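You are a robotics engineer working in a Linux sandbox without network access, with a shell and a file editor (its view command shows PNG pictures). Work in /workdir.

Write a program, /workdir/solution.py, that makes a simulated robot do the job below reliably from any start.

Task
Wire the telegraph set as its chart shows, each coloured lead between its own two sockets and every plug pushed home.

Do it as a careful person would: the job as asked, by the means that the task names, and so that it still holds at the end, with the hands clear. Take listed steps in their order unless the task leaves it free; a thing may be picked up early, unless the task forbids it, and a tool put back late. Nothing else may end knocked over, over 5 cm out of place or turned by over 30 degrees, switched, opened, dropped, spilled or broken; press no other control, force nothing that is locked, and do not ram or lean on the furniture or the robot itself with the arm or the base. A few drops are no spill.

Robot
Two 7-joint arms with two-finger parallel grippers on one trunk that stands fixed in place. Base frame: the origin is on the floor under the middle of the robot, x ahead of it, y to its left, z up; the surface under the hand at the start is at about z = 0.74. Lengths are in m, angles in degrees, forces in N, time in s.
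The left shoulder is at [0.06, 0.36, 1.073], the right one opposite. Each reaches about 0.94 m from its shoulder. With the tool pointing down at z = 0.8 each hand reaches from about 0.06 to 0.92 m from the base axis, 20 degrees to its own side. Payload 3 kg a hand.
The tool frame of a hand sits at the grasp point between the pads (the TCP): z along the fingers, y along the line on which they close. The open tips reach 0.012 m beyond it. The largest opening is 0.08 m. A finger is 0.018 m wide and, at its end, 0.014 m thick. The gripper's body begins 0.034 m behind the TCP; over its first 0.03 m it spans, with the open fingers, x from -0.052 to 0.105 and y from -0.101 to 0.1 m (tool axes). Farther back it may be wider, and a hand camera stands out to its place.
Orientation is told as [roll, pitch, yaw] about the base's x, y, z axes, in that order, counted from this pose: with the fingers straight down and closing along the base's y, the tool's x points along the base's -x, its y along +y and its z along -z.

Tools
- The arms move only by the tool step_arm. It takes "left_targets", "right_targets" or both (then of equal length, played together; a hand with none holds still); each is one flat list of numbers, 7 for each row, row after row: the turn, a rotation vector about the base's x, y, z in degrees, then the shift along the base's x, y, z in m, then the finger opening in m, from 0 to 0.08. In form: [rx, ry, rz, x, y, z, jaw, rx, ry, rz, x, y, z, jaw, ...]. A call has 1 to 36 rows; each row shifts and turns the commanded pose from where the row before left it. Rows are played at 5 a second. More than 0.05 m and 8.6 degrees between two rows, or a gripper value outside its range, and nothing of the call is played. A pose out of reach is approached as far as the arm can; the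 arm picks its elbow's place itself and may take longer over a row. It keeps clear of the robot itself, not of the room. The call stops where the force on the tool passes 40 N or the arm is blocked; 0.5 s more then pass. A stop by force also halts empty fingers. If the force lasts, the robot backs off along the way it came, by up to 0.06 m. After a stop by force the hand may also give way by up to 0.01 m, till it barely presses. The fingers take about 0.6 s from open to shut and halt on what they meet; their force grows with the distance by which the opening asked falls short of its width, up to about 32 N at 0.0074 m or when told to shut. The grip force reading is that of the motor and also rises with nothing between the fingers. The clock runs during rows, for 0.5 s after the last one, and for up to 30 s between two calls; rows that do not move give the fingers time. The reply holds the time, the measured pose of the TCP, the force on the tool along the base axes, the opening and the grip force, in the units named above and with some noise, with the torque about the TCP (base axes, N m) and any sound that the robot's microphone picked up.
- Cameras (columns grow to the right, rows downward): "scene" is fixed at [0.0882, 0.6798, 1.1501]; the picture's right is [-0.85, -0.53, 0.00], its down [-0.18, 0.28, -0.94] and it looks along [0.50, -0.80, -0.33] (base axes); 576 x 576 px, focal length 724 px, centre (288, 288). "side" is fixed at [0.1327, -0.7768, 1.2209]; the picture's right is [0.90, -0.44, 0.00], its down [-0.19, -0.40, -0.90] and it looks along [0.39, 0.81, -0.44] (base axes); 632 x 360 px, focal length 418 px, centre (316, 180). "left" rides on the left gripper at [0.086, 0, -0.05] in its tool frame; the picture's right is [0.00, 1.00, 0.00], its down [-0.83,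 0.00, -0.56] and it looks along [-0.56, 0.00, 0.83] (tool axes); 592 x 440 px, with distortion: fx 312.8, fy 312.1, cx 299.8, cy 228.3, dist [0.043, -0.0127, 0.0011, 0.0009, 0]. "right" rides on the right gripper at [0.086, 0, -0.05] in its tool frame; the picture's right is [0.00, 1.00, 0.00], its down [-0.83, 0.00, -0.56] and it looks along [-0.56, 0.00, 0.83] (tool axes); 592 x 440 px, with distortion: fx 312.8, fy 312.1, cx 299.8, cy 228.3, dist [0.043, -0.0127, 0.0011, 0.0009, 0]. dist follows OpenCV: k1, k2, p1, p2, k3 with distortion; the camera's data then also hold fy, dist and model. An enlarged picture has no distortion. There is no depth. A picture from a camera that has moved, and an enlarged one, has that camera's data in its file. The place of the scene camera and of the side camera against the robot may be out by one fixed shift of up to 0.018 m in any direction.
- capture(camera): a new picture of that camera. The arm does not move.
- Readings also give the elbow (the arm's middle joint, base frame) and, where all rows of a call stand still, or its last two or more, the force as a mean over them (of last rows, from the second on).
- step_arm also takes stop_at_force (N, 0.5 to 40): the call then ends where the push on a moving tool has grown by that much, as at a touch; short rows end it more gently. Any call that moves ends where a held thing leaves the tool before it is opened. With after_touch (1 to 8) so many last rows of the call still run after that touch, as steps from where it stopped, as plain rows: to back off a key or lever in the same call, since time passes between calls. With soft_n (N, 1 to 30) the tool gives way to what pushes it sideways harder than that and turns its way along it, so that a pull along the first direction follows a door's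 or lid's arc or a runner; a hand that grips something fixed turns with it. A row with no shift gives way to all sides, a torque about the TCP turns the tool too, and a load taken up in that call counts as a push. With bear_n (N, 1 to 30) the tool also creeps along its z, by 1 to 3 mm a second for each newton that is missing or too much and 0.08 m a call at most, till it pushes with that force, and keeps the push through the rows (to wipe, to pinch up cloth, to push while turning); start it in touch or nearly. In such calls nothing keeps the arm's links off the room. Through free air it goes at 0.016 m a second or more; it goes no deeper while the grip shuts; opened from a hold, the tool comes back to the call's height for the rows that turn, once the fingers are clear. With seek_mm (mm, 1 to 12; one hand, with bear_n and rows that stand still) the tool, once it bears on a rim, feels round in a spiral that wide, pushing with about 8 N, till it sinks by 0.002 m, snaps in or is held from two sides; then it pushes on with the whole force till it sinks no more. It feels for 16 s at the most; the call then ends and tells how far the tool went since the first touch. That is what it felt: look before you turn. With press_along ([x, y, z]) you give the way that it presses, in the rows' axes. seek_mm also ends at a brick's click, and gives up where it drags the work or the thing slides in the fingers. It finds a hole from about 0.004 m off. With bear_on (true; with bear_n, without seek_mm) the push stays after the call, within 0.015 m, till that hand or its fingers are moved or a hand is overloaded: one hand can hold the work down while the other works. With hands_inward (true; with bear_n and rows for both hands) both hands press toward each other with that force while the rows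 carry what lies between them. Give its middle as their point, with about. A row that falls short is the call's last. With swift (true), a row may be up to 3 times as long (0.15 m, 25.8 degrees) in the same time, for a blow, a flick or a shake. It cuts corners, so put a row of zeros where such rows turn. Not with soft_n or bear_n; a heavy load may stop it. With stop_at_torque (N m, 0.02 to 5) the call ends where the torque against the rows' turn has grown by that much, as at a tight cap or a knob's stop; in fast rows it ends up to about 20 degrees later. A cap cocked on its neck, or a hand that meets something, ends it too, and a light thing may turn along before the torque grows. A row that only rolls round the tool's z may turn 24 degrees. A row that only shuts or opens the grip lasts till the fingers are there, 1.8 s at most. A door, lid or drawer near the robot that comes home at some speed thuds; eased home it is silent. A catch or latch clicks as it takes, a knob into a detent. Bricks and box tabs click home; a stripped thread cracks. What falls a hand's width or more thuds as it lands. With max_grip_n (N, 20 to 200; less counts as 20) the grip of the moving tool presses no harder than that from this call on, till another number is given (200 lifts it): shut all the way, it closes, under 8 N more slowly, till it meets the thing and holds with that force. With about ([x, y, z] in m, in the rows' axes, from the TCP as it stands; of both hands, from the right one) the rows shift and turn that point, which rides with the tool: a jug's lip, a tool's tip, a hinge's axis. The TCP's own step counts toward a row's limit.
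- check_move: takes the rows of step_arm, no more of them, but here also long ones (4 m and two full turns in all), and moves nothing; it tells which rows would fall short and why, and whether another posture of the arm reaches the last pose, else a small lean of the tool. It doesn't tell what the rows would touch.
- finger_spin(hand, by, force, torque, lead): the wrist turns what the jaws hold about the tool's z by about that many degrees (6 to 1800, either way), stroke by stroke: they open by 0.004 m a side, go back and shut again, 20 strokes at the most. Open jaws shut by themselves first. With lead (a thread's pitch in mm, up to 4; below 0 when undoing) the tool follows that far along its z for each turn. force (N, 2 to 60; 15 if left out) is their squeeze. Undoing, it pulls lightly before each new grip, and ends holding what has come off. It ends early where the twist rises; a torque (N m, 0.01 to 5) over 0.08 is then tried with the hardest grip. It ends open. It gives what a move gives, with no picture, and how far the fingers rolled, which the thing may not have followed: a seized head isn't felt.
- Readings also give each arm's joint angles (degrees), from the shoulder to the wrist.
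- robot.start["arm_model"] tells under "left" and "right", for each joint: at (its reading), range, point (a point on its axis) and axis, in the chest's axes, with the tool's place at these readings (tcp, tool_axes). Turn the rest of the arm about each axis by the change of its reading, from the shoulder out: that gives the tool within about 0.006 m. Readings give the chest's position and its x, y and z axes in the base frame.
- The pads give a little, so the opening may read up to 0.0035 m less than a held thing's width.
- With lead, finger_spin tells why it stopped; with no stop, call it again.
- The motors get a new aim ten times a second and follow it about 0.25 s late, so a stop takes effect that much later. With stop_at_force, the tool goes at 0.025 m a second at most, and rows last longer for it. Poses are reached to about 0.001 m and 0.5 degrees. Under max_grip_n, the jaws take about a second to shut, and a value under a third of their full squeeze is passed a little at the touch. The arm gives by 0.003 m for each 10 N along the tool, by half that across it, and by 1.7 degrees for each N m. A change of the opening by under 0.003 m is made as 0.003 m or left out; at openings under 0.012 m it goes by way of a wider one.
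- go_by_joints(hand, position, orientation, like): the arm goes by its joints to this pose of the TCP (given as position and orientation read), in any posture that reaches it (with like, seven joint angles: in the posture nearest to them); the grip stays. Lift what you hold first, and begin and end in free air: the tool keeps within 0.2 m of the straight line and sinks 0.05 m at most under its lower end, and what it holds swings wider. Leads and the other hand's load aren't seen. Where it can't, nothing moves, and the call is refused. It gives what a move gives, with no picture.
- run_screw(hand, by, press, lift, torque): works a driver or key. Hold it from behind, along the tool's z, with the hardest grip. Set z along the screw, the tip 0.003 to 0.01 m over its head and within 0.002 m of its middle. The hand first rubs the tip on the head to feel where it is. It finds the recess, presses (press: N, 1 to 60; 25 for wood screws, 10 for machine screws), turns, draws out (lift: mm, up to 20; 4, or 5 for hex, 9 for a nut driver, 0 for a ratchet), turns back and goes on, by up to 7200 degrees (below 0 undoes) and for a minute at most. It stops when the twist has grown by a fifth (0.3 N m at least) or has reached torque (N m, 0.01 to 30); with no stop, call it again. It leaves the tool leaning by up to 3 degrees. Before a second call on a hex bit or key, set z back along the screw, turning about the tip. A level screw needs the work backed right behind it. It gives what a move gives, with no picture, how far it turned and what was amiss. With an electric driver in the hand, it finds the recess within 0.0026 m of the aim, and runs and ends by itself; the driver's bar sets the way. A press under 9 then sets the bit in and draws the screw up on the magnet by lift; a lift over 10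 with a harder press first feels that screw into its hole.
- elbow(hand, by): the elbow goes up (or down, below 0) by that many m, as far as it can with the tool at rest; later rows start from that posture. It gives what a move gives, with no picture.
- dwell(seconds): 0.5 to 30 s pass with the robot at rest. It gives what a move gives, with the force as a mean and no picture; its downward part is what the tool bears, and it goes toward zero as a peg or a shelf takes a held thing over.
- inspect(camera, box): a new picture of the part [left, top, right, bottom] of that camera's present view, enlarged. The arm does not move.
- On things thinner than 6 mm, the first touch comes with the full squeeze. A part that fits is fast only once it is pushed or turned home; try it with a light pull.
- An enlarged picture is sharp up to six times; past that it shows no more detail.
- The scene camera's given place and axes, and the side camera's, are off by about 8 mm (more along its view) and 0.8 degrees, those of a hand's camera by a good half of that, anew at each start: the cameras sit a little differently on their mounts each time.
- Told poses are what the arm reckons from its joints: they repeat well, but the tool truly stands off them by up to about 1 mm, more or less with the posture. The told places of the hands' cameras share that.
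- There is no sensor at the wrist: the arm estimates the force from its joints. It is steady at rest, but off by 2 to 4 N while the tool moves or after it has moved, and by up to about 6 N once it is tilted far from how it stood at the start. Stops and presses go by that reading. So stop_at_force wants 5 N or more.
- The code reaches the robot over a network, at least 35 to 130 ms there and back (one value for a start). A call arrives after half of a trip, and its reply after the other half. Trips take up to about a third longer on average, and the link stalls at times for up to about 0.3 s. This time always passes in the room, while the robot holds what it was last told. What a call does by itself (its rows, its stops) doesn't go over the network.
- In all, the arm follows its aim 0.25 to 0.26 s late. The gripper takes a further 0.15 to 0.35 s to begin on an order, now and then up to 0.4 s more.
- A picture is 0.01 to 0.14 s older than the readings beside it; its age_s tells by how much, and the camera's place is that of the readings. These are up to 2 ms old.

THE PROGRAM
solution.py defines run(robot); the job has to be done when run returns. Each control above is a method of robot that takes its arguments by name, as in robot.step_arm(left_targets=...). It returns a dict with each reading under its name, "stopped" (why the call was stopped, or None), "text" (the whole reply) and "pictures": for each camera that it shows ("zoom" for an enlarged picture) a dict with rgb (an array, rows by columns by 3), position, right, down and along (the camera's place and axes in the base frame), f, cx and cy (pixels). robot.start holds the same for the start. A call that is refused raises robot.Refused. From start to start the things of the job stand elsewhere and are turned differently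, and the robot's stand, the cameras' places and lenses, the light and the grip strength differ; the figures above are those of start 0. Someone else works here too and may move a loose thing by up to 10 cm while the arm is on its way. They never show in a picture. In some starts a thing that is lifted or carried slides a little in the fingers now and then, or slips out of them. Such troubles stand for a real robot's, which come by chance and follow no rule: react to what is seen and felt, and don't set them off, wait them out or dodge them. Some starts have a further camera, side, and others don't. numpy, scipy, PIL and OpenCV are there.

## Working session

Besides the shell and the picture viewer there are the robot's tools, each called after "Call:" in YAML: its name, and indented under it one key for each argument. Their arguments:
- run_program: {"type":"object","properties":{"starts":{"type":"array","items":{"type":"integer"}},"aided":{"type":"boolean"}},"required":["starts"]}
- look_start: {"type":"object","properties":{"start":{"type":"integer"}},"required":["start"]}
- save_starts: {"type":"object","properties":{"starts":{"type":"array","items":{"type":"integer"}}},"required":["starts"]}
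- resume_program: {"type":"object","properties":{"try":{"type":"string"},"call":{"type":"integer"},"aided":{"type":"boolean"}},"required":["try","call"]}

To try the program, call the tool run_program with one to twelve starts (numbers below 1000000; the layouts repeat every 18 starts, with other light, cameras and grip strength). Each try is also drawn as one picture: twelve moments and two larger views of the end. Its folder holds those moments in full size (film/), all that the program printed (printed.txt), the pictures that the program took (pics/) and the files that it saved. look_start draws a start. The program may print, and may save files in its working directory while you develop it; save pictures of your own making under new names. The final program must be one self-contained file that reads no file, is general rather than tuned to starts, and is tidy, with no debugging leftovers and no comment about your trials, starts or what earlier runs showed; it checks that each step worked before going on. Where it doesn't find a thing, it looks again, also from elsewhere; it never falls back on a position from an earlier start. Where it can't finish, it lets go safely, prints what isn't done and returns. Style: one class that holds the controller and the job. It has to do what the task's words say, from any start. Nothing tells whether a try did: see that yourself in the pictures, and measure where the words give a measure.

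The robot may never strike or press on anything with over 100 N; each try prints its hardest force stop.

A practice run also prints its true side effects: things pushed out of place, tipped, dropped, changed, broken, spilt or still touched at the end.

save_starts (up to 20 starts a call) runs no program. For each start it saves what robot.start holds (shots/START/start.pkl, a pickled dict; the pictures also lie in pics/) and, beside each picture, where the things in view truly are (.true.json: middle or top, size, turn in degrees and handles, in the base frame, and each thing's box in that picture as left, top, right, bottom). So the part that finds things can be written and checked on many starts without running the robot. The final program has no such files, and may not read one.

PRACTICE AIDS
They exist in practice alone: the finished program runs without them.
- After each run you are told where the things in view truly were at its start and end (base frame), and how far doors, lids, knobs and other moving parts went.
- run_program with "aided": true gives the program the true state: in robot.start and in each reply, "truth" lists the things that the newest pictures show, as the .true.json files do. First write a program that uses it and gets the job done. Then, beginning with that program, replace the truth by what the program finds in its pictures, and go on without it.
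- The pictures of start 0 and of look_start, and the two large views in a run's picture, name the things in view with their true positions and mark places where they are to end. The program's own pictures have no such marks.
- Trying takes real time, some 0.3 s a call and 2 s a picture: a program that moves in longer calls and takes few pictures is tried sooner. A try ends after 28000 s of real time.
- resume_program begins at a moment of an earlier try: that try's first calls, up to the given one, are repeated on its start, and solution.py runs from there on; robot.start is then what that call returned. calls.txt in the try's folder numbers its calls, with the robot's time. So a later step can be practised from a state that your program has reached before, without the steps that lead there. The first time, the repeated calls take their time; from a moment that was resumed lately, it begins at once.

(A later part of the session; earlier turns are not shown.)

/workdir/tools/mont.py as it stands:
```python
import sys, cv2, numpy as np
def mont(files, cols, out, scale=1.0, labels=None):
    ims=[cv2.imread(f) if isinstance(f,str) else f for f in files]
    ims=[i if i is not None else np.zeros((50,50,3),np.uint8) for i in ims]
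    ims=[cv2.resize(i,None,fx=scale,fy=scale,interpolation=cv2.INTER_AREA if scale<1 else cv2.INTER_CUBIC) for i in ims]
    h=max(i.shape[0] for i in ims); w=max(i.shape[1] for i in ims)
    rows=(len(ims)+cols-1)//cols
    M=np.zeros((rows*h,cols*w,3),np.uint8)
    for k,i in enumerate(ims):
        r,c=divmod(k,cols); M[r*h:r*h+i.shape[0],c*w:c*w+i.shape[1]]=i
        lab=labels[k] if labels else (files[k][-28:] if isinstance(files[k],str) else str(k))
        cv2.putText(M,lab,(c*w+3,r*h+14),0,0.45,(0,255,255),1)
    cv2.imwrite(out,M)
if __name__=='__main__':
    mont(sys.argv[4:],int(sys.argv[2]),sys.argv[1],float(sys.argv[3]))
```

```bash
cd /workdir && tools/tr.sh 020_start3; echo; tools/tr.sh 020_start5
```

```text
#30 < survey (<red [[0.503 0.266] 90 NOGRIP] [[0.503 -0.205] -90 NOGRIP]>, <yellow cov[(2)] [[0.409 0.114] 87 l 1.12] [[0.383 -0.36] -94 r -0.07]>, <green cov[(3)] [[0.461 0.298] 82 l -0.06] [[0.355 -0.154] -123 r 0.27]>, <blue [[0.423 0.21] 92 l 1.03] [[0.461 -0.259] -85 NOGRIP]>)
#30 > rake (3, [[0.461 -0.259] -85
#53 < survey (<red [[0.502 0.266] 90 NOGRIP] [[0.502 -0.205] -90 NOGRIP]>, <yellow cov[(2)] [[0.408 0.114] 87 l 1.06] [[0.382 -0.36] -94 r -0.07]>, <green cov[(3)] [[0.46 0.298] 82 l -0.06] [[0.354 -0.154] -123 r 0.27]>, <blue [[0.404 0.208] 102 l -0.04] [[0.42 -0.26] -91 r -0.05]>)
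#53 > rake (0, [[0.502 0.266] 90 m
#77 < survey (<red [[0.47 0.27] 89 l 1.05] [[0.502 -0.2] -90 NOGRIP]>, <yellow cov[(2)] [[0.408 0.114] 87 l 1.07] [[0.382 -0.36] -94 r -0.07]>, <green cov[(3)] [[0.46 0.298] 82 l 0.24] [[0.354 -0.154] -123 r 0.27]>, <blue [[0.404 0.208] 102 l -0.04] [[0.421 -0.26] -91 r -0.05]>)
#77 > rake (0, [[0.502 -0.2] -90 m
#102 < survey (<red [[0.47 0.27] 92 l 1.05] [[0.434 -0.195] -97 r 1.02]>, <yellow cov[(2)] [[0.408 0.114] 87 l 1.07] [[0.382 -0.36] -94 r -0.07]>, <green cov[(3)] [[0.458 0.298] 82 l 1.25] [[0.353 -0.154] -123 r 0.27]>, <blue [[0.404 0.208] 102 l -0.04] [[0.42 -0.26] -91 r -0.05]>)
#102 > wire (<blue 
#126 > insert (right, 7)
#144 > insert (left, 5)
#171 < survey (<red [[0.47 0.27] 92 l 1.05] [[0.434 -0.194] -98 r -0.04 loop]>, <yellow cov[(2)] [[0.406 0.114] 87 l 1.04] [[0.382 -0.36] -94 r -0.07]>, <green [[0.46 0.298] 82 l 0.24] [[0.354 -0.154] -124 m0.80 NOGRIP loop]>)
#171 > relay (<red 
#185 < course ([0.4354 -0.335 1.2589], -90, 11.8) ([0.3867 0.1836 0.7789], 96, 11.8) cost [0.69, 0.69, 0.69] 519
   #187 STOP 228.3 {'': 11} r [0.4329, -0.2059, 0.9217] [0.1, -12.1, -96.8] F[3.4, 1.6, -4.8] o0.0125 
#194 PRINT setback: the red lead is caught
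#202 < survey (<red [[0.465 0.242] 109 l 1.04] [[0.429 -0.2] -112 r 0.96 loop]>, <yellow cov[(2)] [[0.407 0.114] 87 l 1.04] [[0.383 -0.36] -94 r -0.07]>, <green [[0.459 0.298] 81 l -0.06] [[0.351 -0.156] -122 NOGRIP loop]>)
#202 > relay (<red 
#216 < course ([0.3904 0.215 1.2589], 90, 11.8) ([0.4391 -0.3027 0.7789], -84, 11.8) cost [0.7, 0.74, 0.75] 520
#235 < survey (<red [[0.402 0.156] 84 l -0.03] [[0.44 -0.309] -83 r -0.06]>, <yellow cov[(0)] [[0.408 0.114] 82 l 1.14] [[0.384 -0.359] -94 r -0.07]>, <green cov[(0), (1)] [[0.448 0.302] 94 l -0.06] [[0.352 -0.153] -120 NOGRIP]>)
#235 > wire (<red 
#256 > insert (left, 1)
#276 > insert (right, 2)
#280 PRINT setback: the plug sits badly in the fingers
#281 > put_plug_down (right)
#282 < course ([0.3722 0.3522 0.7989], 130, 12) ([0.3722 0.3522 0.7989], 130, 12) cost [2.38, 4.5, 4.68] 144
#298 < survey (<red [[0.384 0.344] 144 m0.88 L295 l 0.08]>, <yellow cov[(2)] [[0.408 0.114] 83 l 1.05] [[0.384 -0.359] -94 r -0.07]>, <green [[0.448 0.302] 94 NOGRIP] [[0.352 -0.154] -120 NOGRIP]>)
#298 > wire (<red 
#311 > insert (left, 2)
#337 < survey (<yellow cov[(2)] [[0.408 0.114] 82 l 1.04] [[0.382 -0.359] -94 r -0.07]>, <green [[0.448 0.302] 94 l -0.06] [[0.352 -0.154] -120 NOGRIP]>)
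#337 > relay (<green 
#349 < course ([0.4654 0.155 1.2589], 90, 11.9) ([0.4654 -0.3656 0.7789], -90, 11.9) cost [0.75, 0.82, 0.83] 501
#368 < survey (<yellow [[0.41 0.114] 83 l -0.02] [[0.383 -0.359] -94 r -0.07]>, <green [[0.478 0.094] 75 l -0.02] [[0.45 -0.368] -76 r -0.07]>)
#368 > wire (<green 
#388 > insert (left, 0)
#411 > insert (right, 4)
#438 < survey (<yellow [[0.415 0.118] 88 m0.75 NOGRIP loop] [[0.383 -0.359] -93 r -0.07]>)
#438 > relay (<yellow 
#448 < course ([0.4204 -0.23 1.2589], -90, 12.1) ([0.4204 0.2896 0.7789], 90, 12.1) cost [0.31, 0.31, 0.32] 538
#467 < survey (<yellow [[0.413 0.294] 79 l -0.06] [[0.421 -0.172] -83 r -0.03 loop]>)
#467 > wire (<yellow 
#485 > insert (right, 6)
#503 > insert (left, 3)
#523 > check_plugs ()
#526 < plug_gaps {0:0.003729 1:-6.898e-05 2:5.993e-05 3:0.0004743 4:-0.0009832 5:-0.0009678 6:-0.0007439 7:-0.0009127} 0.3s
#526 < check_plugs {0:0.003033} 0.3s
#526 > push_again (0, 0.003033)
#540 > check_plugs ()
#543 < plug_gaps {0:-0.0007223 1:-0.0006551 2:-0.0001094 3:0.0003206 4:-0.0007135 5:-0.0004573 6:0.0001875 7:0.0001995} 0.2s
#543 < check_plugs {} 0.2s
#545 PRINT all four leads are wired as the chart shows, and every plug is home

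#30 < survey (<red [[0.571 0.224] 90 l -0.04] [[0.568 -0.247] -91 NOGRIP]>, <yellow cov[(3)] [[0.483 0.14] 83 l 1.02] [[0.467 -0.329] -94 r -0.06]>, <green [[0.555 0.364] 83 l -0.07] [[0.499 -0.106] -98 r 1.09]>, <blue [[0.517 0.216] 80 l 1.05] [[0.439 -0.245] -95 r 1.04]>)
#30 > rake (0, [[0.568 -0.247] -91
#55 < survey (<red [[0.571 0.224] 90 l -0.04] [[0.522 -0.243] -95 r -0.05]>, <yellow cov[(3)] [[0.483 0.14] 83 l 1.02] [[0.467 -0.33] -94 r -0.06]>, <green [[0.555 0.364] 83 l -0.07] [[0.5 -0.103] -98 r 1.08]>, <blue [[0.517 0.216] 79 l 1.01] [[0.439 -0.248] -95 r 1.03]>)
#55 > wire (<red 
#79 > insert (left, 1)
#98 > insert (right, 2)
#126 < survey (<yellow cov[(3)] [[0.483 0.14] 85 NOGRIP loop] [[0.465 -0.33] -93 r -0.06]>, <green [[0.555 0.364] 83 L575 l -0.07] [[0.499 -0.104] -98 L575 r 1.08]>, <blue cov[(1)] [[0.517 0.216] 79 L515 l 1.01] [[0.439 -0.248] -95 L515 r 1.03]>)
#126 > wire (<green 
#147 > insert (left, 0)
   #154 STOP 203.7 {'': 9} l [0.6587, 0.2514, 0.7823] [-0.1, -11.1, -4.6] F[-0.9, -1.4, -0.6] o0.0127 
#167 > insert (right, 4)
#195 < survey (<yellow cov[(3)] [[0.481 0.138] 87 m0.78 NOGRIP loop] [[0.465 -0.332] -94 r -0.07]>, <blue cov[(1)] [[0.521 0.22] noplug L500 NOGRIP loop] [[0.439 -0.248] -95 L500 r 1.07]>)
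#201 < survey (<yellow cov[(3)] [[0.481 0.138] 88 m0.77 NOGRIP loop] [[0.465 -0.33] -94 r -0.07]>, <blue cov[(1)] [[0.509 0.178] noplug L465 NOGRIP loop] [[0.439 -0.246] -95 L465 r 1.04]>)
#207 < survey (<yellow cov[(3)] [[0.483 0.138] 88 m0.75 NOGRIP loop] [[0.465 -0.332] -95 r -0.07]>, <blue [[0.447 -0.179] noplug L75 NOGRIP] [[0.439 -0.248] -95 L75 r 1.04]>)
#207 > relay (<yellow cov
#218 < course ([0.5137 -0.245 1.2582], -90, 11.8) ([0.5137 0.2743 0.7782], 90, 11.8) cost [0.19, 0.19, 0.2] 799
#237 < survey (<yellow [[0.515 0.28] 91 l -0.06] [[0.511 -0.189] -90 r -0.04]>, <blue cov[(1)] [[0.513 0.22] noplug NOGRIP loop] [[0.441 -0.248] -100 r -0.05]>)
#244 < survey (<yellow [[0.515 0.28] 87 l -0.06] [[0.511 -0.185] -90 r -0.04]>, <blue cov[(1)] [[0.519 0.228] noplug NOGRIP] [[0.441 -0.246] -100 r -0.05]>)
#251 < survey (<yellow [[0.519 0.214] noplug L415 NOGRIP loop] [[0.511 -0.188] -90 L415 r -0.04]>, <blue [[0.461 -0.156] noplug L100 NOGRIP] [[0.441 -0.248] -99 L100 r -0.05]>)
#251 > wire (<yellow 
#269 > insert (right, 6)
#288 > insert (left, 3)
#294 PRINT setback: the plug sits badly in the fingers
#295 > put_plug_down (left)
#296 < course ([0.4981 -0.3404 0.7982], -110, 12) ([0.4981 -0.3404 0.7982], -110, 12) cost [0.8, 0.82, 0.85] 144
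#312 < survey (<yellow [[0.472 -0.343] -50 L445 r -0.07]>, <blue [[0.494 0.08] noplug L345 NOGRIP] [[0.44 -0.248] -99 L345 NOGRIP]>)
#317 < survey (<yellow [[0.472 -0.342] -49 L450 r -0.07]>, <blue [[0.48 0.008] noplug L270 NOGRIP] [[0.44 -0.246] -100 L270 NOGRIP]>)
#322 < survey (<yellow [[0.474 -0.346] -51 L445 r -0.07]>, <blue [[0.458 -0.082] noplug L215 NOGRIP] [[0.44 -0.248] -98 L215 NOGRIP]>)
#322 > wire (<yellow 
#332 > insert (right, 3)
#361 < survey (<blue [[0.525 0.228] noplug L535 NOGRIP] [[0.441 -0.248] -99 L535 NOGRIP]>)
#370 < survey (<blue [[0.517 0.228] noplug L535 NOGRIP loop] [[0.441 -0.246] -100 L535 NOGRIP]>)
#379 < survey (<blue [[0.461 -0.156] noplug L100 NOGRIP] [[0.441 -0.248] -99 L100 NOGRIP]>)
#379 > relay (<blue 
#394 < course ([0.4687 0.225 1.2582], -90, 12.5) ([0.4687 -0.1844 0.7782], -90, 12.5) cost [0.04, 0.04, 0.04] 799
#413 < survey (<blue [[0.465 0.268] 114 l -0.05] [[0.451 -0.188] -64 r -0.04]>)
#413 > wire (<blue 
#431 > insert (right, 7)
#449 > insert (left, 5)
#470 > check_plugs ()
#473 < plug_gaps {0:-0.0003513 1:-0.000542 2:-0.0004549 3:-0.0002485 4:0.0003585 5:0.0002574 6:0.0006515 7:0.0006516} 0.2s
#473 < check_plugs {} 0.2s
#475 PRINT all four leads are wired as the chart shows, and every plug is home
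```

```bash
cd /workdir && python3 tools/r2.py 020_start6:213:240:276:383:418:447:476:505
```

```text
(no output)
```

View /workdir/tmp/o.png

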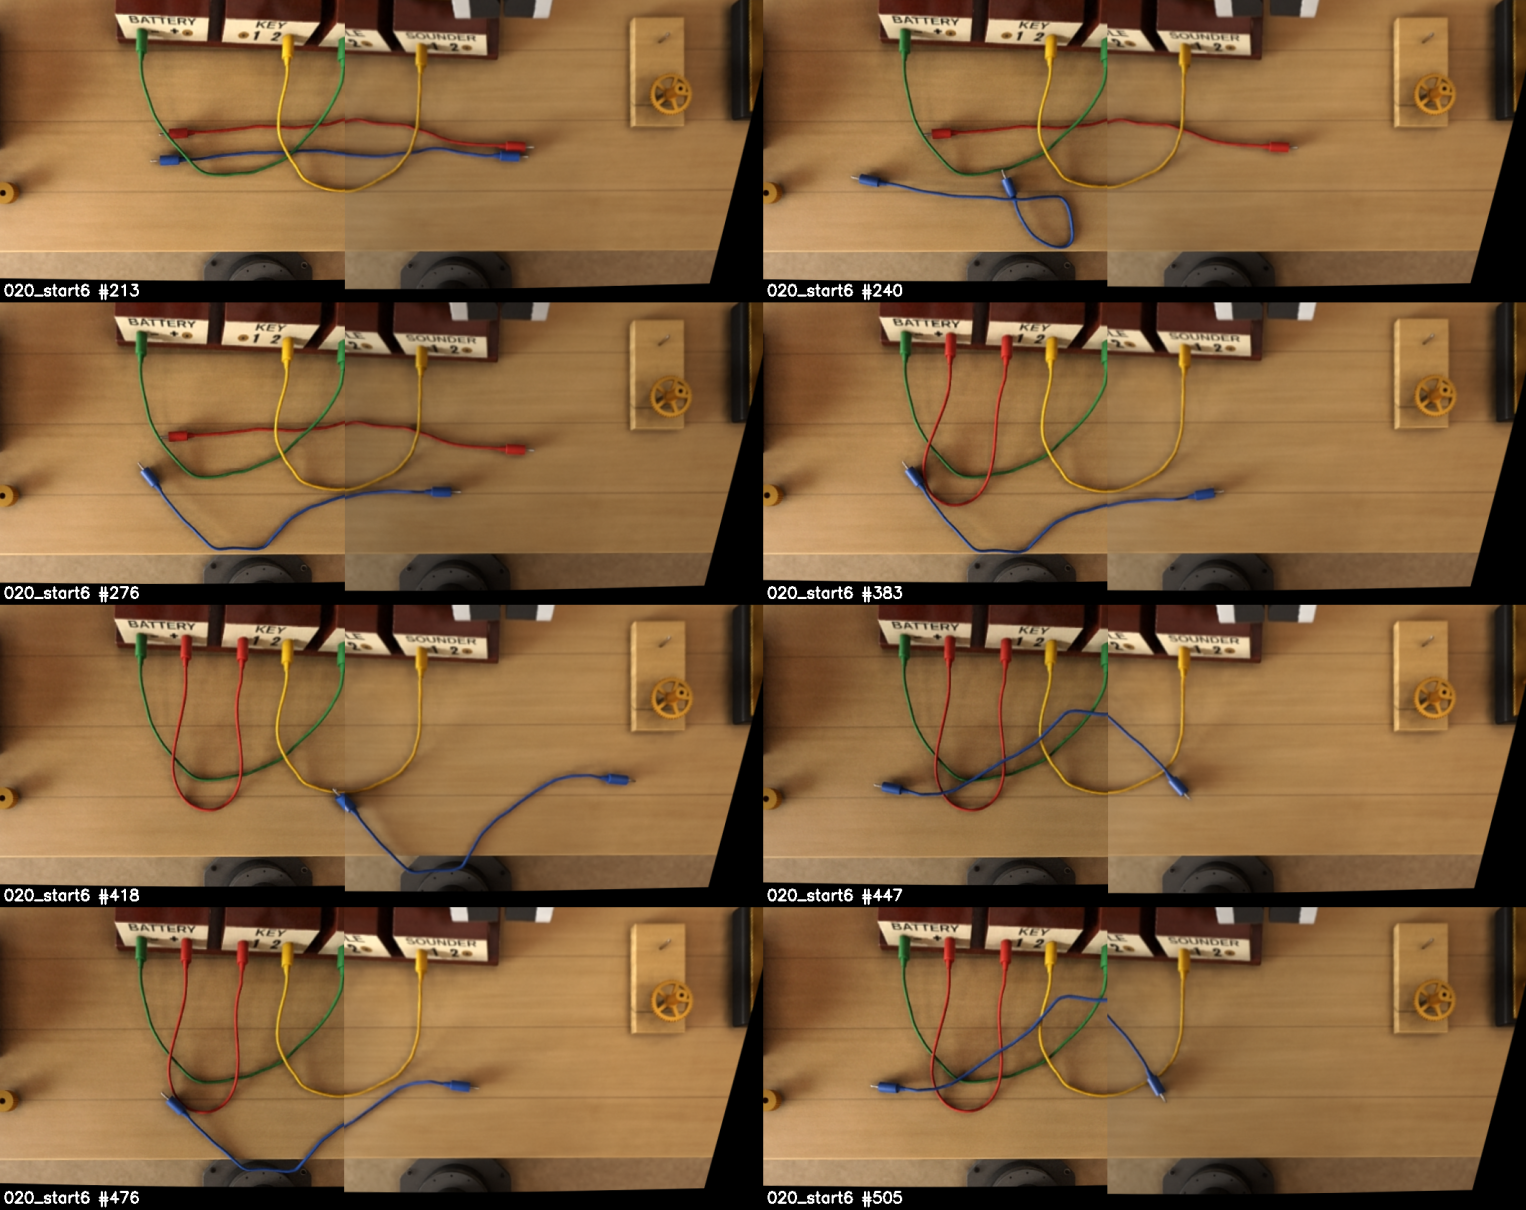

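```bash
cd /workdir && python3 tools/r2.py 020_start6:383:592 020_start5:361:207 -l; grep -n -A14 "#275\|#276 " runs/020_start6/trace.txt | cut -c1-220 | head -40
```

```text
322:      #275 capture {'camera': 'right'}
323:      #276 t431.8  l [0.4201, 0.3998, 0.9994] [0.0, 0.0, -0.1] F[-0.5, 2.3, 1.7] o0.0257 r [0.4192, -0.4005, 0.9989] [0.1, 0.2, 0.0] F[-0.4, 0.1, -0.5] o0.0261 
324-      check: right hand would fall short: row 3, 4 (row 3: joint 3, 7 at its end (1 is at the shoulder); short by 0.027 m and 11.0 degrees; ano
325-      check: right hand would fall short: row 3, 4 (row 3: joint 3, 7 at its end (1 is at the shoulder); short by 0.04 m and 18.0 degrees; anot
326-      check: right hand would fall short: row 2, 3 (row 2: joint 3, 7 at its end (1 is at the shoulder); short by 0.009 m and 4.0 degrees; anot
327-      check: right hand would fall short: row 3, 4 (row 3: joint 3, 7 at its end (1 is at the shoulder); short by 0.053 m and 25.0 degrees; ano
328-      check: right hand would fall short: row 3, 4 (row 3: joint 3, 7 at its end (1 is at the shoulder); short by 0.066 m and 18.0 degrees; ano
329-      check: right hand would fall short: row 3, 4 (row 3: joint 3, 7 at its end (1 is at the shoulder); short by 0.084 m and 26.0 degrees; ano
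330-      check: right hand would fall short: row 2, 3 (row 2: joint 3, 7 at its end (1 is at the shoulder); short by 0.045 m and 12.0 degrees; ano
331-      check: right hand would fall short: row 2, 3 (row 2: joint 3, 7 at its end (1 is at the shoulder); short by 0.023 m and 6.0 degrees; anot
332-< survey (<red cov  [[0.486 0.282] 94 m0.98 L485 l -0.06 loop] [[ 0.466 -0.188] -93 m0.97 L485 r 0.26]>, <blue cov  [[0.428 0.32 ] 38 m0.95 L475 l -0.06] [[ 0.408 -0.081] -91 m0.95 L475 NOGRIP]>) 1.0s
333-> relay (<red cov  [[0.486 0.282] 94 m0.98 L485 l -0.06 loop] [[ 0.466 -0.188] -93 m0.97 L485 r 0.26]>)
334-      check: right hand would fall short: row 3, 4 (row 3: joint 3, 7 at its end (1 is at the shoulder); short by 0.027 m and 11.0 degrees; ano
335-> pick_plug (0, (0.03637, left, ([ 0.4674 -0.1819  0.7461], -93.13, 12)))
336-      #290 t439.1  l [0.4684, -0.1812, 0.9191] [-0.2, -11.7, -93.1] F[0.5, 2.2, -0.6] o0.0257 
337-      #291 inspect {'camera': 'left', 'box': [186, 19, 420, 195]}
```

View /workdir/tmp/o.png

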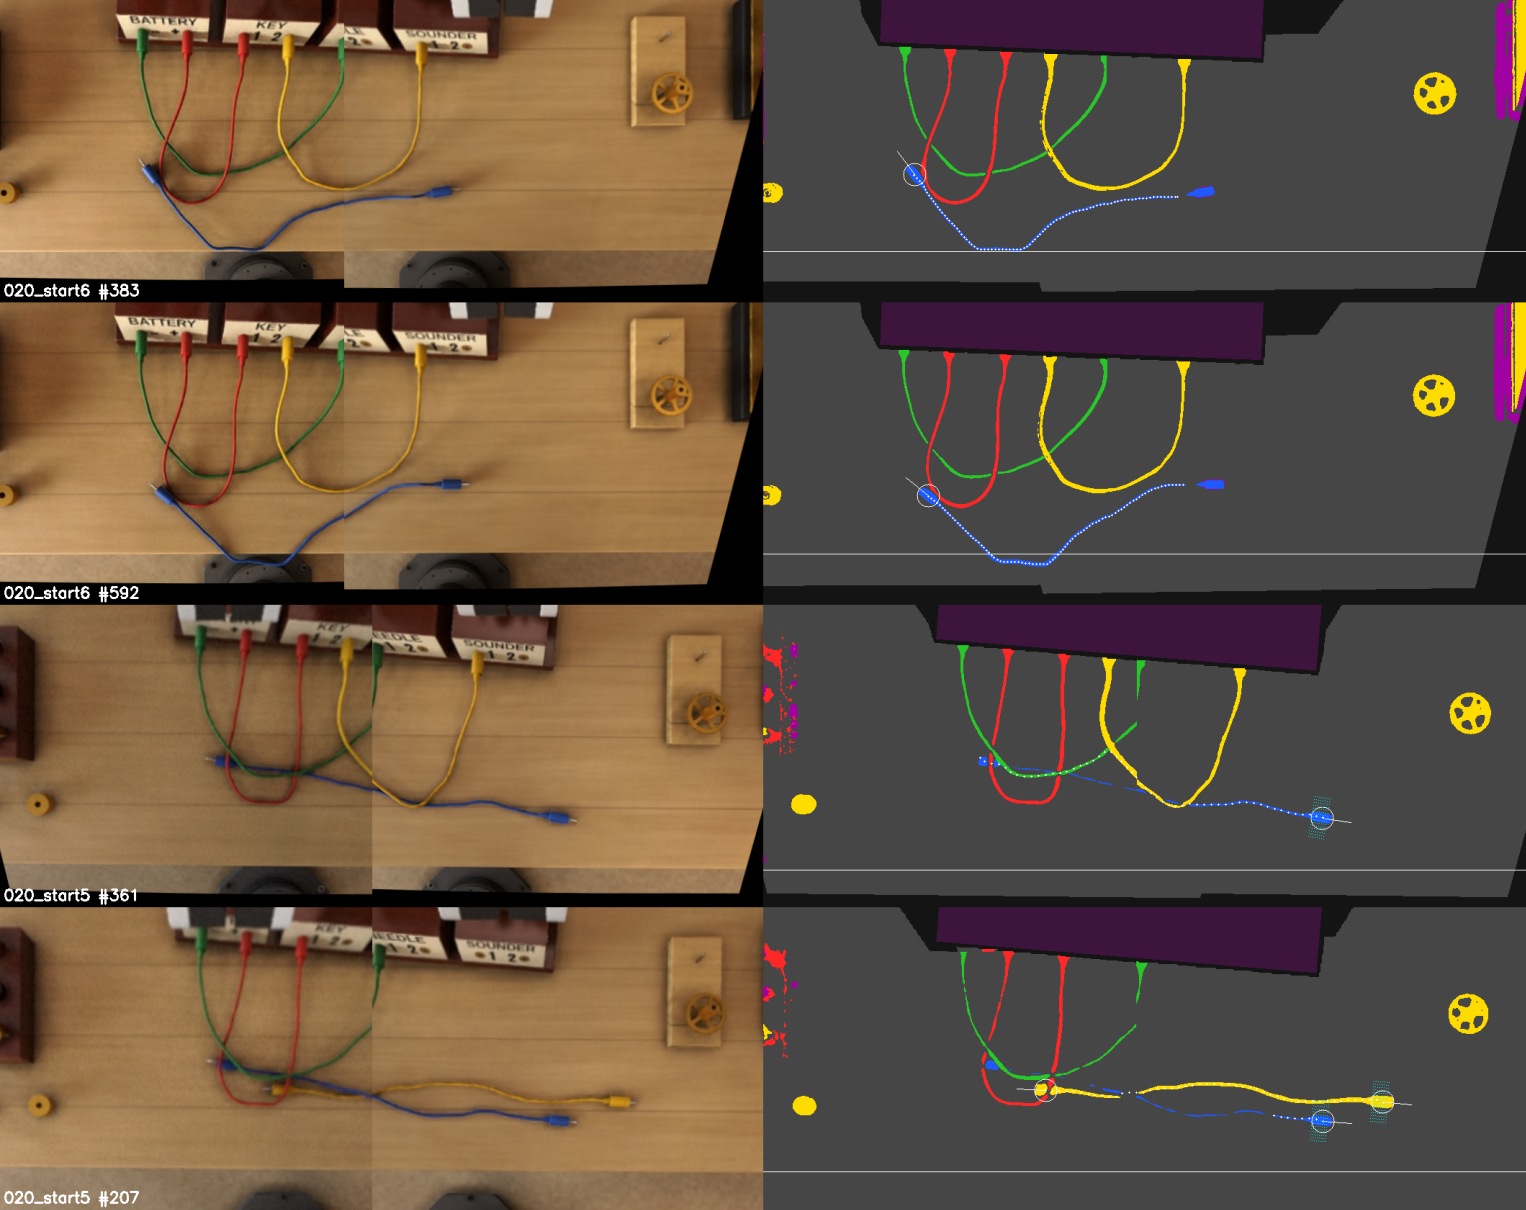

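```bash
cd /workdir && grep -n "fit_held_plug" runs/020_start{3,5,6}/trace.txt | cut -c1-150; awk '/#252 /,/#281 /' runs/020_start3/trace.txt | cut -c1-260
```

```text
runs/020_start3/trace.txt:141:< fit_held_plug ([ 0.0141 -0.0003 -0.0111], -9.82, 1.105) 0.3s
runs/020_start3/trace.txt:163:< fit_held_plug ([ 0.0136  0.0001 -0.0122], -11.23, 1.126) 0.3s
runs/020_start3/trace.txt:293:< fit_held_plug ([ 0.0158  0.0001 -0.0131], -12.22, 1.146) 0.4s
runs/020_start3/trace.txt:317:< fit_held_plug ([ 0.0121 -0.0003 -0.0079], -25.22, 1.159) 0.4s
runs/020_start3/trace.txt:365:< fit_held_plug ([ 0.0131  0.     -0.0119], -14.95, 1.114) 0.4s
runs/020_start3/trace.txt:457:< fit_held_plug ([ 0.0158  0.0001 -0.0123], -4.719, 1.111) 0.4s
runs/020_start3/trace.txt:484:< fit_held_plug ([ 0.0146 -0.0002 -0.0112], -11.46, 1.092) 0.4s
runs/020_start3/trace.txt:577:< fit_held_plug ([ 0.015  -0.0003 -0.0098], -10.38, 1.136) 0.3s
runs/020_start3/trace.txt:599:< fit_held_plug ([ 0.0161  0.0001 -0.012 ], -12.27, 1.174) 0.3s
runs/020_start5/trace.txt:93:< fit_held_plug ([ 0.0148 -0.     -0.0111], -11.75, 1.119) 0.4s
runs/020_start5/trace.txt:116:< fit_held_plug ([ 0.0144  0.0002 -0.0132], -11.41, 1.125) 0.3s
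runs/020_start5/trace.txt:174:< fit_held_plug ([ 0.0148 -0.     -0.0116], -11.14, 1.104) 0.3s
runs/020_start5/trace.txt:198:< fit_held_plug ([ 0.0146  0.0003 -0.0165], -11.54, 1.111) 0.4s
runs/020_start5/trace.txt:312:< fit_held_plug ([ 0.0155  0.0002 -0.0136], -12, 1.139) 0.4s
runs/020_start5/trace.txt:338:< fit_held_plug ([ 0.0158 -0.0001 -0.0119], -26.06, 1.09) 0.4s
runs/020_start5/trace.txt:395:< fit_held_plug ([ 0.014   0.0002 -0.0129], -11.42, 1.146) 0.5s
runs/020_start5/trace.txt:516:< fit_held_plug ([ 0.0137  0.0002 -0.013 ], -11.81, 1.109) 0.4s
runs/020_start5/trace.txt:538:< fit_held_plug ([ 0.0132 -0.     -0.0109], -12, 1.098) 0.4s
runs/020_start6/trace.txt:117:< fit_held_plug ([ 0.0133  0.0002 -0.012 ], -11.78, 1.115) 0.3s
runs/020_start6/trace.txt:138:< fit_held_plug ([ 0.0198 -0.     -0.0163], -10.6, 1.136) 0.3s
runs/020_start6/trace.txt:198:< fit_held_plug ([ 0.014   0.0002 -0.0119], -12.16, 1.178) 0.4s
runs/020_start6/trace.txt:221:< fit_held_plug ([ 0.0165  0.     -0.0128], -11.67, 1.185) 0.4s
runs/020_start6/trace.txt:402:< fit_held_plug ([ 0.0151  0.0002 -0.0122], -11.77, 1.159) 0.4s
runs/020_start6/trace.txt:424:< fit_held_plug ([ 0.0174  0.0001 -0.0131], -11.4, 1.168) 0.4s
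runs/020_start6/trace.txt:786:< fit_held_plug ([ 0.014  -0.     -0.0127], -11.76, 1.126) 0.4s
runs/020_start6/trace.txt:808:< fit_held_plug ([ 0.0133  0.0002 -0.0123], -12.34, 1.114) 0.4s
      #252 t343.4 {'stop_at_force': 6} r [0.4388, -0.3048, 0.754] [0.0, -11.7, -82.9] F[-0.6, 0.0, 0.4] o0.0261 stopped in row 8 (right hand): the force on the tool changed by as much as was asked; the commanded pose now lies on the row's line, as far along as
      #253 t344.2  r [0.4382, -0.3058, 0.7551] [0.2, -12.4, -83.0] F[0.4, 1.9, 0.3] o0.0261 
< touch_down True 0.0s
      #254 t345.6  r [0.4382, -0.3058, 0.7551] [0.2, -12.4, -83.0] F[0.6, 2.1, 0.6] o0.013 
> lift_by_both_plugs ()
      #255 t357.6 {'stop_at_force': 11} l [0.3401, 0.1639, 0.9937] [-0.1, -12.0, 74.1] F[2.0, -0.3, -1.1] o0.0128 r [0.2968, -0.264, 0.9946] [0.0, -12.0, -85.4] F[1.2, 1.6, -0.6] o0.013 
      #256 t360.4  l [0.385, 0.0931, 0.994] [0.0, -12.1, -5.6] F[2.4, 1.5, 0.6] o0.0128 r [0.3539, -0.2048, 0.9949] [-0.3, -12.0, -6.0] F[0.2, 0.4, -0.3] o0.013 
> insert (left, 1)
      #258 t363.5  l [0.5259, 0.2123, 0.8434] [0.0, -11.9, -6.0] F[1.5, 0.2, -0.8] o0.0128 r [0.4153, -0.0879, 0.9186] [0.0, -12.0, -5.8] F[-0.7, 1.6, 0.5] o0.013 
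      #259 capture {'camera': 'left'}
< fit_set ([ 0.5764  0.0104  0.7736 -5.7998 -0.1422], ((0, 1, 2, 3))) 0.0s
< aim_at [0.5932 0.1756 0.7732] 0.0s
      #260 inspect {'camera': 'left', 'box': [211, 278, 393, 415]}
< fit_held_plug ([ 0.0158  0.0001 -0.0131], -12.22, 1.146) 0.4s
      #261 t368.7 {'stop_at_force': 10} l [0.5568, 0.179, 0.7824] [-0.2, -12.4, -5.9] F[2.1, -1.7, 1.3] o0.0128 
      #262 t369.5 {'stop_at_force': 10} l [0.558, 0.1792, 0.783] [0.3, -12.1, -5.6] F[1.6, -1.2, -0.5] o0.0128 
      #263 t372.1 {'stop_at_force': 9} l [0.5652, 0.178, 0.7824] [0.2, -11.9, -5.7] F[-2.4, -3.0, -0.3] o0.0128 
      #264 t373.0  l [0.5663, 0.1778, 0.7824] [0.2, -11.9, -5.7] F[-4.3, -2.0, -0.4] o0.0128 
      #265 t374.0  l [0.568, 0.1777, 0.7825] [0.2, -11.9, -5.7] F[-2.8, -1.5, -0.9] o0.0128 
      #266 t375.1  l [0.5697, 0.1773, 0.7821] [0.3, -11.9, -5.7] F[-3.2, -2.0, -0.8] o0.0128 
      #267 t376.0  l [0.5702, 0.1771, 0.7822] [0.3, -11.8, -5.7] F[-6.3, -1.5, 0.1] o0.0128 
      #268 t377.1  l [0.5704, 0.1771, 0.7822] [0.3, -11.8, -5.7] F[-7.5, -1.1, 0.5] o0.0128 
      #269 t378.0  l [0.5716, 0.1773, 0.7822] [0.3, -11.7, -5.6] F[-11.2, 0.2, 1.8] o0.0128 
      #270 t379.0  l [0.5718, 0.1773, 0.7822] [0.3, -11.7, -5.7] F[-13.9, -0.2, 2.8] o0.0128 
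      #271 t380.0  l [0.5722, 0.1771, 0.7823] [0.3, -11.6, -5.7] F[-16.8, 0.8, 3.6] o0.0128 
      #272 t381.0  l [0.5757, 0.1767, 0.7823] [0.3, -11.7, -5.6] F[-12.5, -0.1, 3.2] o0.0128  heard: snap
      #273 t382.0  l [0.5762, 0.1767, 0.7823] [0.3, -11.7, -5.7] F[-13.1, -0.1, 3.0] o0.0128 
      #274 t383.0  l [0.5762, 0.1767, 0.7822] [0.2, -11.9, -5.7] F[-2.5, -2.4, 0.3] o0.0128 
< push_home True 0.0s
      #275 t384.8  l [0.5762, 0.1768, 0.7822] [0.2, -11.9, -5.7] F[1.0, -0.7, 2.0] o0.0258 
      #276 t386.4  l [0.567, 0.1779, 0.9186] [-0.2, -12.0, -5.6] F[2.0, 0.0, -0.2] o0.0258 
> insert (right, 2)
      #278 t392.2  l [0.3611, 0.5996, 1.0183] [0.0, 0.0, -0.1] F[0.5, -0.8, -0.2] o0.0258 r [0.5135, 0.0811, 0.8428] [0.4, -12.1, -5.8] F[0.2, -0.3, -1.1] o0.013 
      #279 capture {'camera': 'right'}
< fit_set ([ 0.5772  0.0102  0.774  -5.7654 -0.1225], ((2, 3, 4))) 0.0s
< aim_at [0.5866 0.1037 0.7738] 0.1s
      #280 inspect {'camera': 'right', 'box': [203, 287, 398, 433]}
< fit_held_plug ([ 0.0121 -0.0003 -0.0079], -25.22, 1.159) 0.4s
! insert RuntimeError('the plug sits badly in the fingers')
! wire RuntimeError('the plug sits badly in the fingers')
PRINT setback: the plug sits badly in the fingers
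      #281 t394.0  r [0.5028, 0.0822, 0.9176] [-0.2, -12.0, -5.7] F[-0.1, 0.5, -0.3] o0.013 
```

```bash
cd /workdir && awk '/#284 /,/#295 /' runs/020_start5/trace.txt | cut -c1-260; echo;  awk '/#388 /,/#432 /' runs/020_start3/trace.txt | cut -c1-240
```

```text
      #284 t409.9  r [0.6361, -0.1391, 0.7823] [-0.3, -11.6, -4.8] F[-9.4, 1.7, -0.5] o0.0127  heard: snap
      #285 t410.8  r [0.6366, -0.1391, 0.7821] [-0.3, -11.6, -4.7] F[-9.7, 2.2, 1.3] o0.0127 
      #286 t411.7  r [0.6366, -0.139, 0.7821] [-0.3, -11.7, -4.8] F[-6.2, 1.3, 0.3] o0.0127 
< push_home True 0.0s
      #287 t413.3  r [0.6366, -0.139, 0.7821] [-0.3, -11.7, -4.8] F[-1.2, 0.0, 1.6] o0.0257 
      #288 t414.8  r [0.6274, -0.1397, 0.9176] [0.2, -11.8, -4.9] F[0.7, 0.6, -1.1] o0.0257 
> insert (left, 3)
      #290 t420.8  l [0.6016, 0.0955, 0.8431] [0.1, -11.9, -4.8] F[-1.4, 0.2, -0.6] o0.013 r [0.3593, -0.599, 1.0188] [-0.1, -0.1, 0.0] F[-0.9, 1.7, -1.2] o0.0257 
      #291 capture {'camera': 'left'}
< fit_set ([ 0.6674  0.0256  0.7737 -4.6917  0.2069], ((5))) 0.0s
      #292 t422.2  l [0.598, 0.0378, 0.8433] [0.0, -11.9, -5.2] F[-0.5, 0.6, -0.4] o0.013 
      #293 capture {'camera': 'left'}
< fit_set ([ 0.6679  0.0251  0.774  -4.8382  0.2348], ((3, 5))) 0.0s
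< aim_at [0.671  0.061  0.7741] 0.1s
      #294 inspect {'camera': 'left', 'box': [200, 278, 378, 412]}
< fit_held_plug ([ 0.0158 -0.0001 -0.0119], -26.06, 1.09) 0.4s
! insert RuntimeError('the plug sits badly in the fingers')
! wire RuntimeError('the plug sits badly in the fingers')
PRINT setback: the plug sits badly in the fingers
      #295 t423.8  l [0.5875, 0.0392, 0.9163] [0.1, -11.8, -5.2] F[-1.0, 1.0, -0.8] o0.013 

      #388 t607.8  l [0.3778, 0.0354, 0.9937] [0.1, -11.8, -6.0] F[-0.2, 0.5, -0.6] o0.0125 r [0.3475, -0.2624, 0.9945] [0.0, -11.8, -6.1] F[0.0, 0.1, -0.4] o0.0128 
> insert (left, 0)
      #390 t613.2  l [0.5271, 0.2124, 0.8428] [0.1, -11.8, -5.7] F[1.8, 0.1, -0.2] o0.0125 r [0.4211, -0.0307, 0.9181] [0.3, -11.8, -5.9] F[0.1, 1.1, -0.6] o0.0128 
      #391 capture {'camera': 'left'}
< fit_set ([ 0.5761  0.0102  0.7734 -5.9199 -0.2061], ((0, 3))) 0.0s
< aim_at [0.5992 0.233  0.7725] 0.1s
      #392 inspect {'camera': 'left', 'box': [211, 279, 393, 415]}
< fit_held_plug ([ 0.0158  0.0001 -0.0123], -4.719, 1.111) 0.4s
      #393 t618.4 {'stop_at_force': 10} l [0.5623, 0.236, 0.7805] [-0.4, -10.1, -5.9] F[-0.4, 0.0, 0.0] o0.0125 
      #394 t619.1 {'stop_at_force': 10} l [0.5642, 0.237, 0.7815] [0.1, -10.2, -6.0] F[0.3, -0.6, -0.8] o0.0125 
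      #395 t621.7 {'stop_at_force': 9} l [0.5728, 0.2357, 0.7807] [0.1, -10.1, -6.0] F[-1.9, -2.0, -2.6] o0.0125 
      #396 t622.8  l [0.5738, 0.2353, 0.7806] [0.1, -10.1, -6.0] F[-4.4, -0.7, -1.3] o0.0125 
      #397 t623.8  l [0.5746, 0.2353, 0.7804] [0.1, -10.0, -6.1] F[-5.3, -0.4, -3.2] o0.0125 
      #398 t624.8  l [0.5758, 0.235, 0.7804] [0.1, -10.0, -6.0] F[-7.9, 0.8, -0.7] o0.0125 
      #399 t625.8  l [0.5773, 0.2348, 0.7804] [0.1, -9.9, -6.0] F[-7.1, 0.6, -1.8] o0.0125 
      #400 t626.8  l [0.5773, 0.2348, 0.7804] [0.1, -9.9, -6.0] F[-11.7, 1.8, 1.3] o0.0125 
      #401 t627.8  l [0.5775, 0.2348, 0.7805] [0.1, -9.8, -6.1] F[-18.1, 2.4, 2.6] o0.0125 
      #402 t628.8  l [0.5783, 0.2348, 0.7808] [0.2, -9.7, -6.1] F[-19.1, 3.1, 3.5] o0.0125 
      #403 t629.8  l [0.58, 0.2347, 0.781] [0.2, -9.7, -6.1] F[-18.7, 4.2, 3.4] o0.0125 
      #404 t630.7  l [0.5801, 0.2347, 0.781] [0.2, -9.7, -6.1] F[-20.8, 3.9, 3.3] o0.0125 
      #405 t631.8  l [0.5821, 0.2348, 0.7814] [0.2, -9.6, -6.0] F[-19.6, 4.7, 3.0] o0.0125 
      #406 t632.7  l [0.584, 0.2344, 0.7813] [0.2, -9.6, -6.0] F[-19.0, 4.7, 3.4] o0.0125 
      #407 t633.7  l [0.5851, 0.2344, 0.7813] [0.3, -9.6, -5.9] F[-19.7, 6.5, 3.9] o0.0125 
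      #408 t634.7  l [0.5872, 0.2346, 0.7816] [0.3, -9.6, -5.9] F[-17.8, 6.5, 3.5] o0.0125 
      #409 t635.7  l [0.5872, 0.2346, 0.7815] [0.2, -9.8, -5.9] F[-5.1, 3.0, 2.7] o0.0125 
< push_home True 0.0s
      #410 t637.3  l [0.5872, 0.2346, 0.7815] [0.2, -9.7, -6.0] F[-0.2, 1.5, 0.0] o0.0255 
      #411 t639.7  l [0.5796, 0.2345, 0.9171] [0.1, -10.2, -6.0] F[1.5, 0.5, -1.1] o0.0255 
> insert (right, 4)
      #413 t645.0  l [0.3604, 0.6002, 1.0196] [-0.1, 0.1, 0.0] F[3.0, -1.9, -0.5] o0.0255 r [0.4997, -0.0481, 0.8448] [-0.1, -12.2, -5.9] F[-0.1, 1.4, 0.7] o0.0128 
      #414 capture {'camera': 'right'}
< fit_set ([ 0.5795  0.0108  0.7738 -6.4221 -0.1207], ((3, 4, 6))) 0.0s
< aim_at [ 0.5755 -0.025   0.7739] 0.1s
      #415 inspect {'camera': 'right', 'box': [204, 287, 398, 433]}
< fit_held_plug ([ 0.0146 -0.0002 -0.0112], -11.46, 1.092) 0.4s
      #416 t650.4 {'stop_at_force': 10} r [0.541, -0.0207, 0.783] [-0.1, -11.7, -5.9] F[0.1, 1.1, -0.3] o0.0128 
      #417 t651.2 {'stop_at_force': 10} r [0.5411, -0.0211, 0.7814] [0.0, -11.2, -6.0] F[-0.7, 0.5, -0.3] o0.0128 
      #418 t654.0 {'stop_at_force': 9} r [0.5501, -0.0223, 0.7821] [0.0, -11.2, -5.9] F[-2.3, 2.3, -0.5] o0.0128 
      #419 t655.0  r [0.5509, -0.0223, 0.782] [0.0, -11.2, -5.9] F[-3.7, 2.8, 0.3] o0.0128 
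      #420 t656.0  r [0.5537, -0.0227, 0.7821] [0.1, -11.3, -5.9] F[-1.8, 2.9, 2.5] o0.0128 
      #421 t657.0  r [0.5541, -0.0227, 0.7822] [0.0, -11.1, -5.9] F[-5.0, 3.5, 1.4] o0.0128 
      #422 t658.0  r [0.5551, -0.0226, 0.7822] [0.0, -11.2, -6.0] F[-7.3, 1.2, 4.5] o0.0128 
      #423 t659.0  r [0.5553, -0.0228, 0.7823] [0.0, -11.0, -5.8] F[-7.6, 2.6, 2.8] o0.0128 
      #424 t659.9  r [0.556, -0.0228, 0.782] [0.0, -11.1, -5.9] F[-9.7, 0.5, 4.3] o0.0128 
      #425 t660.9  r [0.558, -0.0229, 0.7822] [0.0, -11.0, -5.9] F[-9.9, 0.0, 2.2] o0.0128 
      #426 t661.9  r [0.56, -0.0232, 0.7822] [0.0, -11.1, -6.0] F[-9.8, -0.5, 3.9] o0.0128  heard: snap
      #427 t662.9  r [0.5603, -0.0232, 0.7821] [0.0, -11.0, -6.0] F[-11.7, -1.1, 4.3] o0.0128 
      #428 t663.9  r [0.5603, -0.0232, 0.7821] [0.0, -11.1, -6.0] F[-6.0, 0.5, 3.1] o0.0128 
< push_home True 0.0s
      #429 t665.7  r [0.5603, -0.0232, 0.7821] [0.0, -11.2, -6.0] F[0.1, 0.0, -0.6] o0.0258 
      #430 t667.3  r [0.5518, -0.0229, 0.9176] [0.0, -11.2, -6.0] F[0.9, 0.5, -0.2] o0.0258 
      #431 t668.3  l [0.3604, 0.6001, 1.0197] [-0.2, 0.2, 0.0] F[2.7, -0.8, 0.3] o0.0255 r [0.5517, -0.0227, 0.9183] [0.0, -11.2, -6.0] F[-0.2, 0.3, 0.3] o0.0258 
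== step at 431
> check_set ()
      #432 t671.8  l [0.4614, 0.1856, 0.9657] [0.0, -10.8, -6.0] F[1.4, -0.6, 1.8] o0.0255 r [0.4285, -0.1365, 0.967] [-0.1, -10.8, -5.9] F[1.1, 1.4, -0.2] o0.0258 
```

```bash
cd /workdir && ls runs | tr '\n' ' '; echo; tools/tr.sh 020_start10 0 120; awk '/#52 /,/#70 /' runs/020_start10/trace.txt | cut -c1-260; ls shots/7 shots/7/pics; cat tools/pic.py
```

```text
002_start0 003_start0 004_start0 005_start0 006_start0 007_start1 007_start10 007_start11 007_start12 007_start2 007_start3 007_start4 007_start5 007_start6 007_start7 007_start8 007_start9 008_start0 008_start13 008_start14 008_start15 008_start16 008_start17 009_start10 009_start7 010_start10 010_start28 011_start1 011_start10 012_start0 012_start10 013_start1 013_start3 013_start5 013_start6 014_start1 014_start3 014_start5 014_start6 015_start6 016_start3 017_start3 018_start3 019_start10 019_start3 019_start5 019_start6 020_start10 020_start3 020_start5 020_start6 
#30 < survey (<red [[0.692 -0.024] noplug L140 NOGRIP] [[0.666 -0.154] -101 L140 NOGRIP]>, <yellow [[0.506 0.204] 94 l -0.04] [[0.526 -0.266] -89 r 1.01]>, <green [[0.474 0.112] 94 l 1.03] [[0.504 -0.358] -87 r -0.07]>, <blue [[0.582 0.112] 90 l -0.02] [[0.584 -0.359] -90 r -0.07]>)
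#40 < survey (<red TRAPPED [[0.76 0.308] 78 l 0.09] [[0.665 -0.153] -101 NOGRIP]>, <yellow [[0.506 0.206] 94 l -0.04] [[0.526 -0.264] -89 r 1.00]>, <green [[0.474 0.114] 94 l 1.04] [[0.504 -0.355] -87 r -0.07]>, <blue cov[(1)] [[0.582 0.112] 90 L580 l -0.02] [[0.584 -0.358] -90 L580 r -0.07]>)
#40 > relay (<red TRAPPED 
#55 > peel (left, [0.7323 0.187 0.7463])
#58 < course ([0.5767 0.3188 1.2593], 78.1, -0.2) ([0.5653 -0.2011 0.7793], -90, -0.2) cost [1.1, 1.15, 1.24] 356
   #62 STOP 8.7 {'': 11} l [0.4494, 0.1451, 0.8426] [0.1, -0.3, 78.6] F[0.9, 0.4, -4.4] o0.0129 
#69 PRINT setback: the red lead is caught
#82 < survey (<yellow [[0.503 0.204] 88 l -0.04] [[0.525 -0.264] -89 r 1.01]>, <green [[0.473 0.114] 94 NOGRIP] [[0.503 -0.356] -87 r -0.07]>, <blue cov[(1)] [[0.505 0.098] 113 L515 l 1.07] [[0.583 -0.358] -90 L515 r 0.23]>)
#91 < survey (<red [[0.767 0.32] 77 L145 NOGRIP] [[0.705 0.198] noplug L145 NOGRIP]>, <yellow cov[(3)] [[0.503 0.204] 88 l -0.04] [[0.525 -0.264] -89 r 0.97]>, <green [[0.473 0.112] 94 NOGRIP] [[0.503 -0.358] -87 r -0.07]>, <blue cov[(1)] [[0.505 0.098] 114 L510 l 1.05] [[0.583 -0.36] -90 L510 r 0.23]>)
#100 < survey (<yellow [[0.503 0.202] 88 l 0.11] [[0.525 -0.266] -89 r 0.99]>, <green [[0.501 -0.258] noplug L105 NOGRIP] [[0.503 -0.358] -86 L105 NOGRIP]>)
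#100 > rake (0, [[0.705 0.198] nopl
#100 > relay (<green 
#111 < course ([0.4784 -0.2599 1.2593], -86.8, 11.9) ([0.5239 0.2574 0.7793], 84, 11.9) cost [0.58, 0.59, 0.62] 302
      #52 t50.4 {'stop_at_force': 8} l [0.7573, 0.3046, 0.7605] [0.2, -0.2, 78.0] F[1.5, 0.6, -1.5] o0.0255 
      #53 t53.4 {'stop_at_force': 6} l [0.7572, 0.3047, 0.7519] [-0.1, 0.1, 78.0] F[-0.2, -1.1, 0.0] o0.0256 stopped in row 12 (left hand): the force on the tool changed by as much as was asked; the commanded pose now lies on the row's line, as far along as th
      #54 t54.2  l [0.7571, 0.3049, 0.7532] [-0.2, 0.1, 78.0] F[0.3, -1.0, -0.9] o0.0255 
< touch_down True 0.0s
      #55 t55.6  l [0.7581, 0.3054, 0.7531] [-0.2, 0.1, 78.0] F[0.9, -0.6, -1.8] o0.0129 
> peel (left, [0.7323 0.187  0.7463])
      #56 t72.9 {'stop_at_force': 24} l [0.4309, 0.1461, 0.8269] [0.0, -0.1, 78.7] F[9.0, -0.2, -7.4] o0.0129 
      #57 t74.3 {'stop_at_force': 15} l [0.4481, 0.1452, 0.8297] [0.3, 0.2, 78.1] F[-2.3, 1.1, -0.7] o0.0127 
> lay_out (left, 0.4756)
      #58 t76.7  r [0.3603, -0.6001, 1.0194] [0.2, 0.2, 0.0] F[-1.0, -0.4, 0.4] o0.0259 
      check: left hand would fall short: row 12 (row 12: the arm is stretched; short by 0.035 m and 0.0 degrees; no clear posture reaches the l
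      check: left hand would fall short: row 12 (row 12: the arm is stretched; short by 0.067 m and 0.0 degrees; no clear posture reaches the l
< course ([0.5767 0.3188 1.2593], 78.1, -0.2) ([ 0.5653 -0.2011  0.7793], -90, -0.2) cost [1.1, 1.15, 1.24] 356
      #62 t78.7 {'stop_at_force': 11} l [0.4494, 0.1451, 0.8426] [0.1, -0.3, 78.6] F[0.9, 0.4, -4.4] o0.0129 stopped in row 1 (left hand): the force on the tool changed by as much as was asked; the commanded pose now lies on the row's line, as far along as the
      #63 t82.5  l [0.7569, 0.3049, 0.802] [0.0, 0.1, 77.5] F[-2.1, 1.4, -0.4] o0.0129 
      #64 t83.3  l [0.7567, 0.3054, 0.7985] [0.1, 0.1, 78.0] F[-2.4, -0.3, -0.7] o0.0129 
      #65 t86.0 {'stop_at_force': 8} l [0.7576, 0.305, 0.759] [0.1, 0.1, 78.0] F[0.6, 0.7, 1.0] o0.0129 
      #66 t88.2 {'stop_at_force': 6} l [0.758, 0.3048, 0.7557] [-0.2, 0.0, 78.3] F[0.6, -0.3, 0.8] o0.0129 stopped in row 8 (left hand): the force on the tool changed by as much as was asked; the commanded pose now lies on the row's line, as far along as the t
      #67 t89.0  l [0.7577, 0.3056, 0.757] [-0.2, 0.0, 78.3] F[1.3, -1.2, 0.4] o0.0129 
< touch_down True 0.0s
      #68 t90.2  l [0.7577, 0.3056, 0.7569] [-0.2, 0.0, 78.3] F[1.3, -1.4, 0.0] o0.0259 
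      #69 t91.8  l [0.7578, 0.3053, 0.9186] [0.1, 0.0, 78.0] F[-1.3, -0.6, -3.0] o0.0259 
! lay_out RuntimeError('the red lead is caught')
! relay RuntimeError('the red lead is caught')
PRINT setback: the red lead is caught
      #70 t92.8  l [0.7577, 0.305, 0.9193] [0.0, 0.1, 78.0] F[-0.7, -0.5, -3.4] o0.0259 r [0.3602, -0.6, 1.0195] [-0.1, -0.1, 0.0] F[0.0, 0.6, 0.3] o0.0259 
shots/7:
pics
start.pkl

shots/7/pics:
000_left.json
000_left.png
000_left.true.json
000_right.json
000_right.png
000_right.true.json
000_scene.json
000_scene.png
000_scene.true.json
000_side.json
000_side.png
000_side.true.json
# montage of logged pictures by call number: pic.py cols scale run:idx ...
import sys; sys.path.insert(0,'/workdir/tools')
import pickle, cv2
from mont import mont
ims=[];labs=[]
for a in sys.argv[3:]:
    run,*ks=a.split(':'); log=pickle.load(open(f'/workdir/runs/{run}/log.pkl','rb'))
    for k in ks:
        p=list(log[int(k)][2]['pictures'].values())[0]
        ims.append(cv2.imdecode(p['rgb'],1)[...,::-1].copy()); labs.append(f'{run} #{k}')
mont(ims,int(sys.argv[1]),'/workdir/tmp/m.png',float(sys.argv[2]),labs)
```

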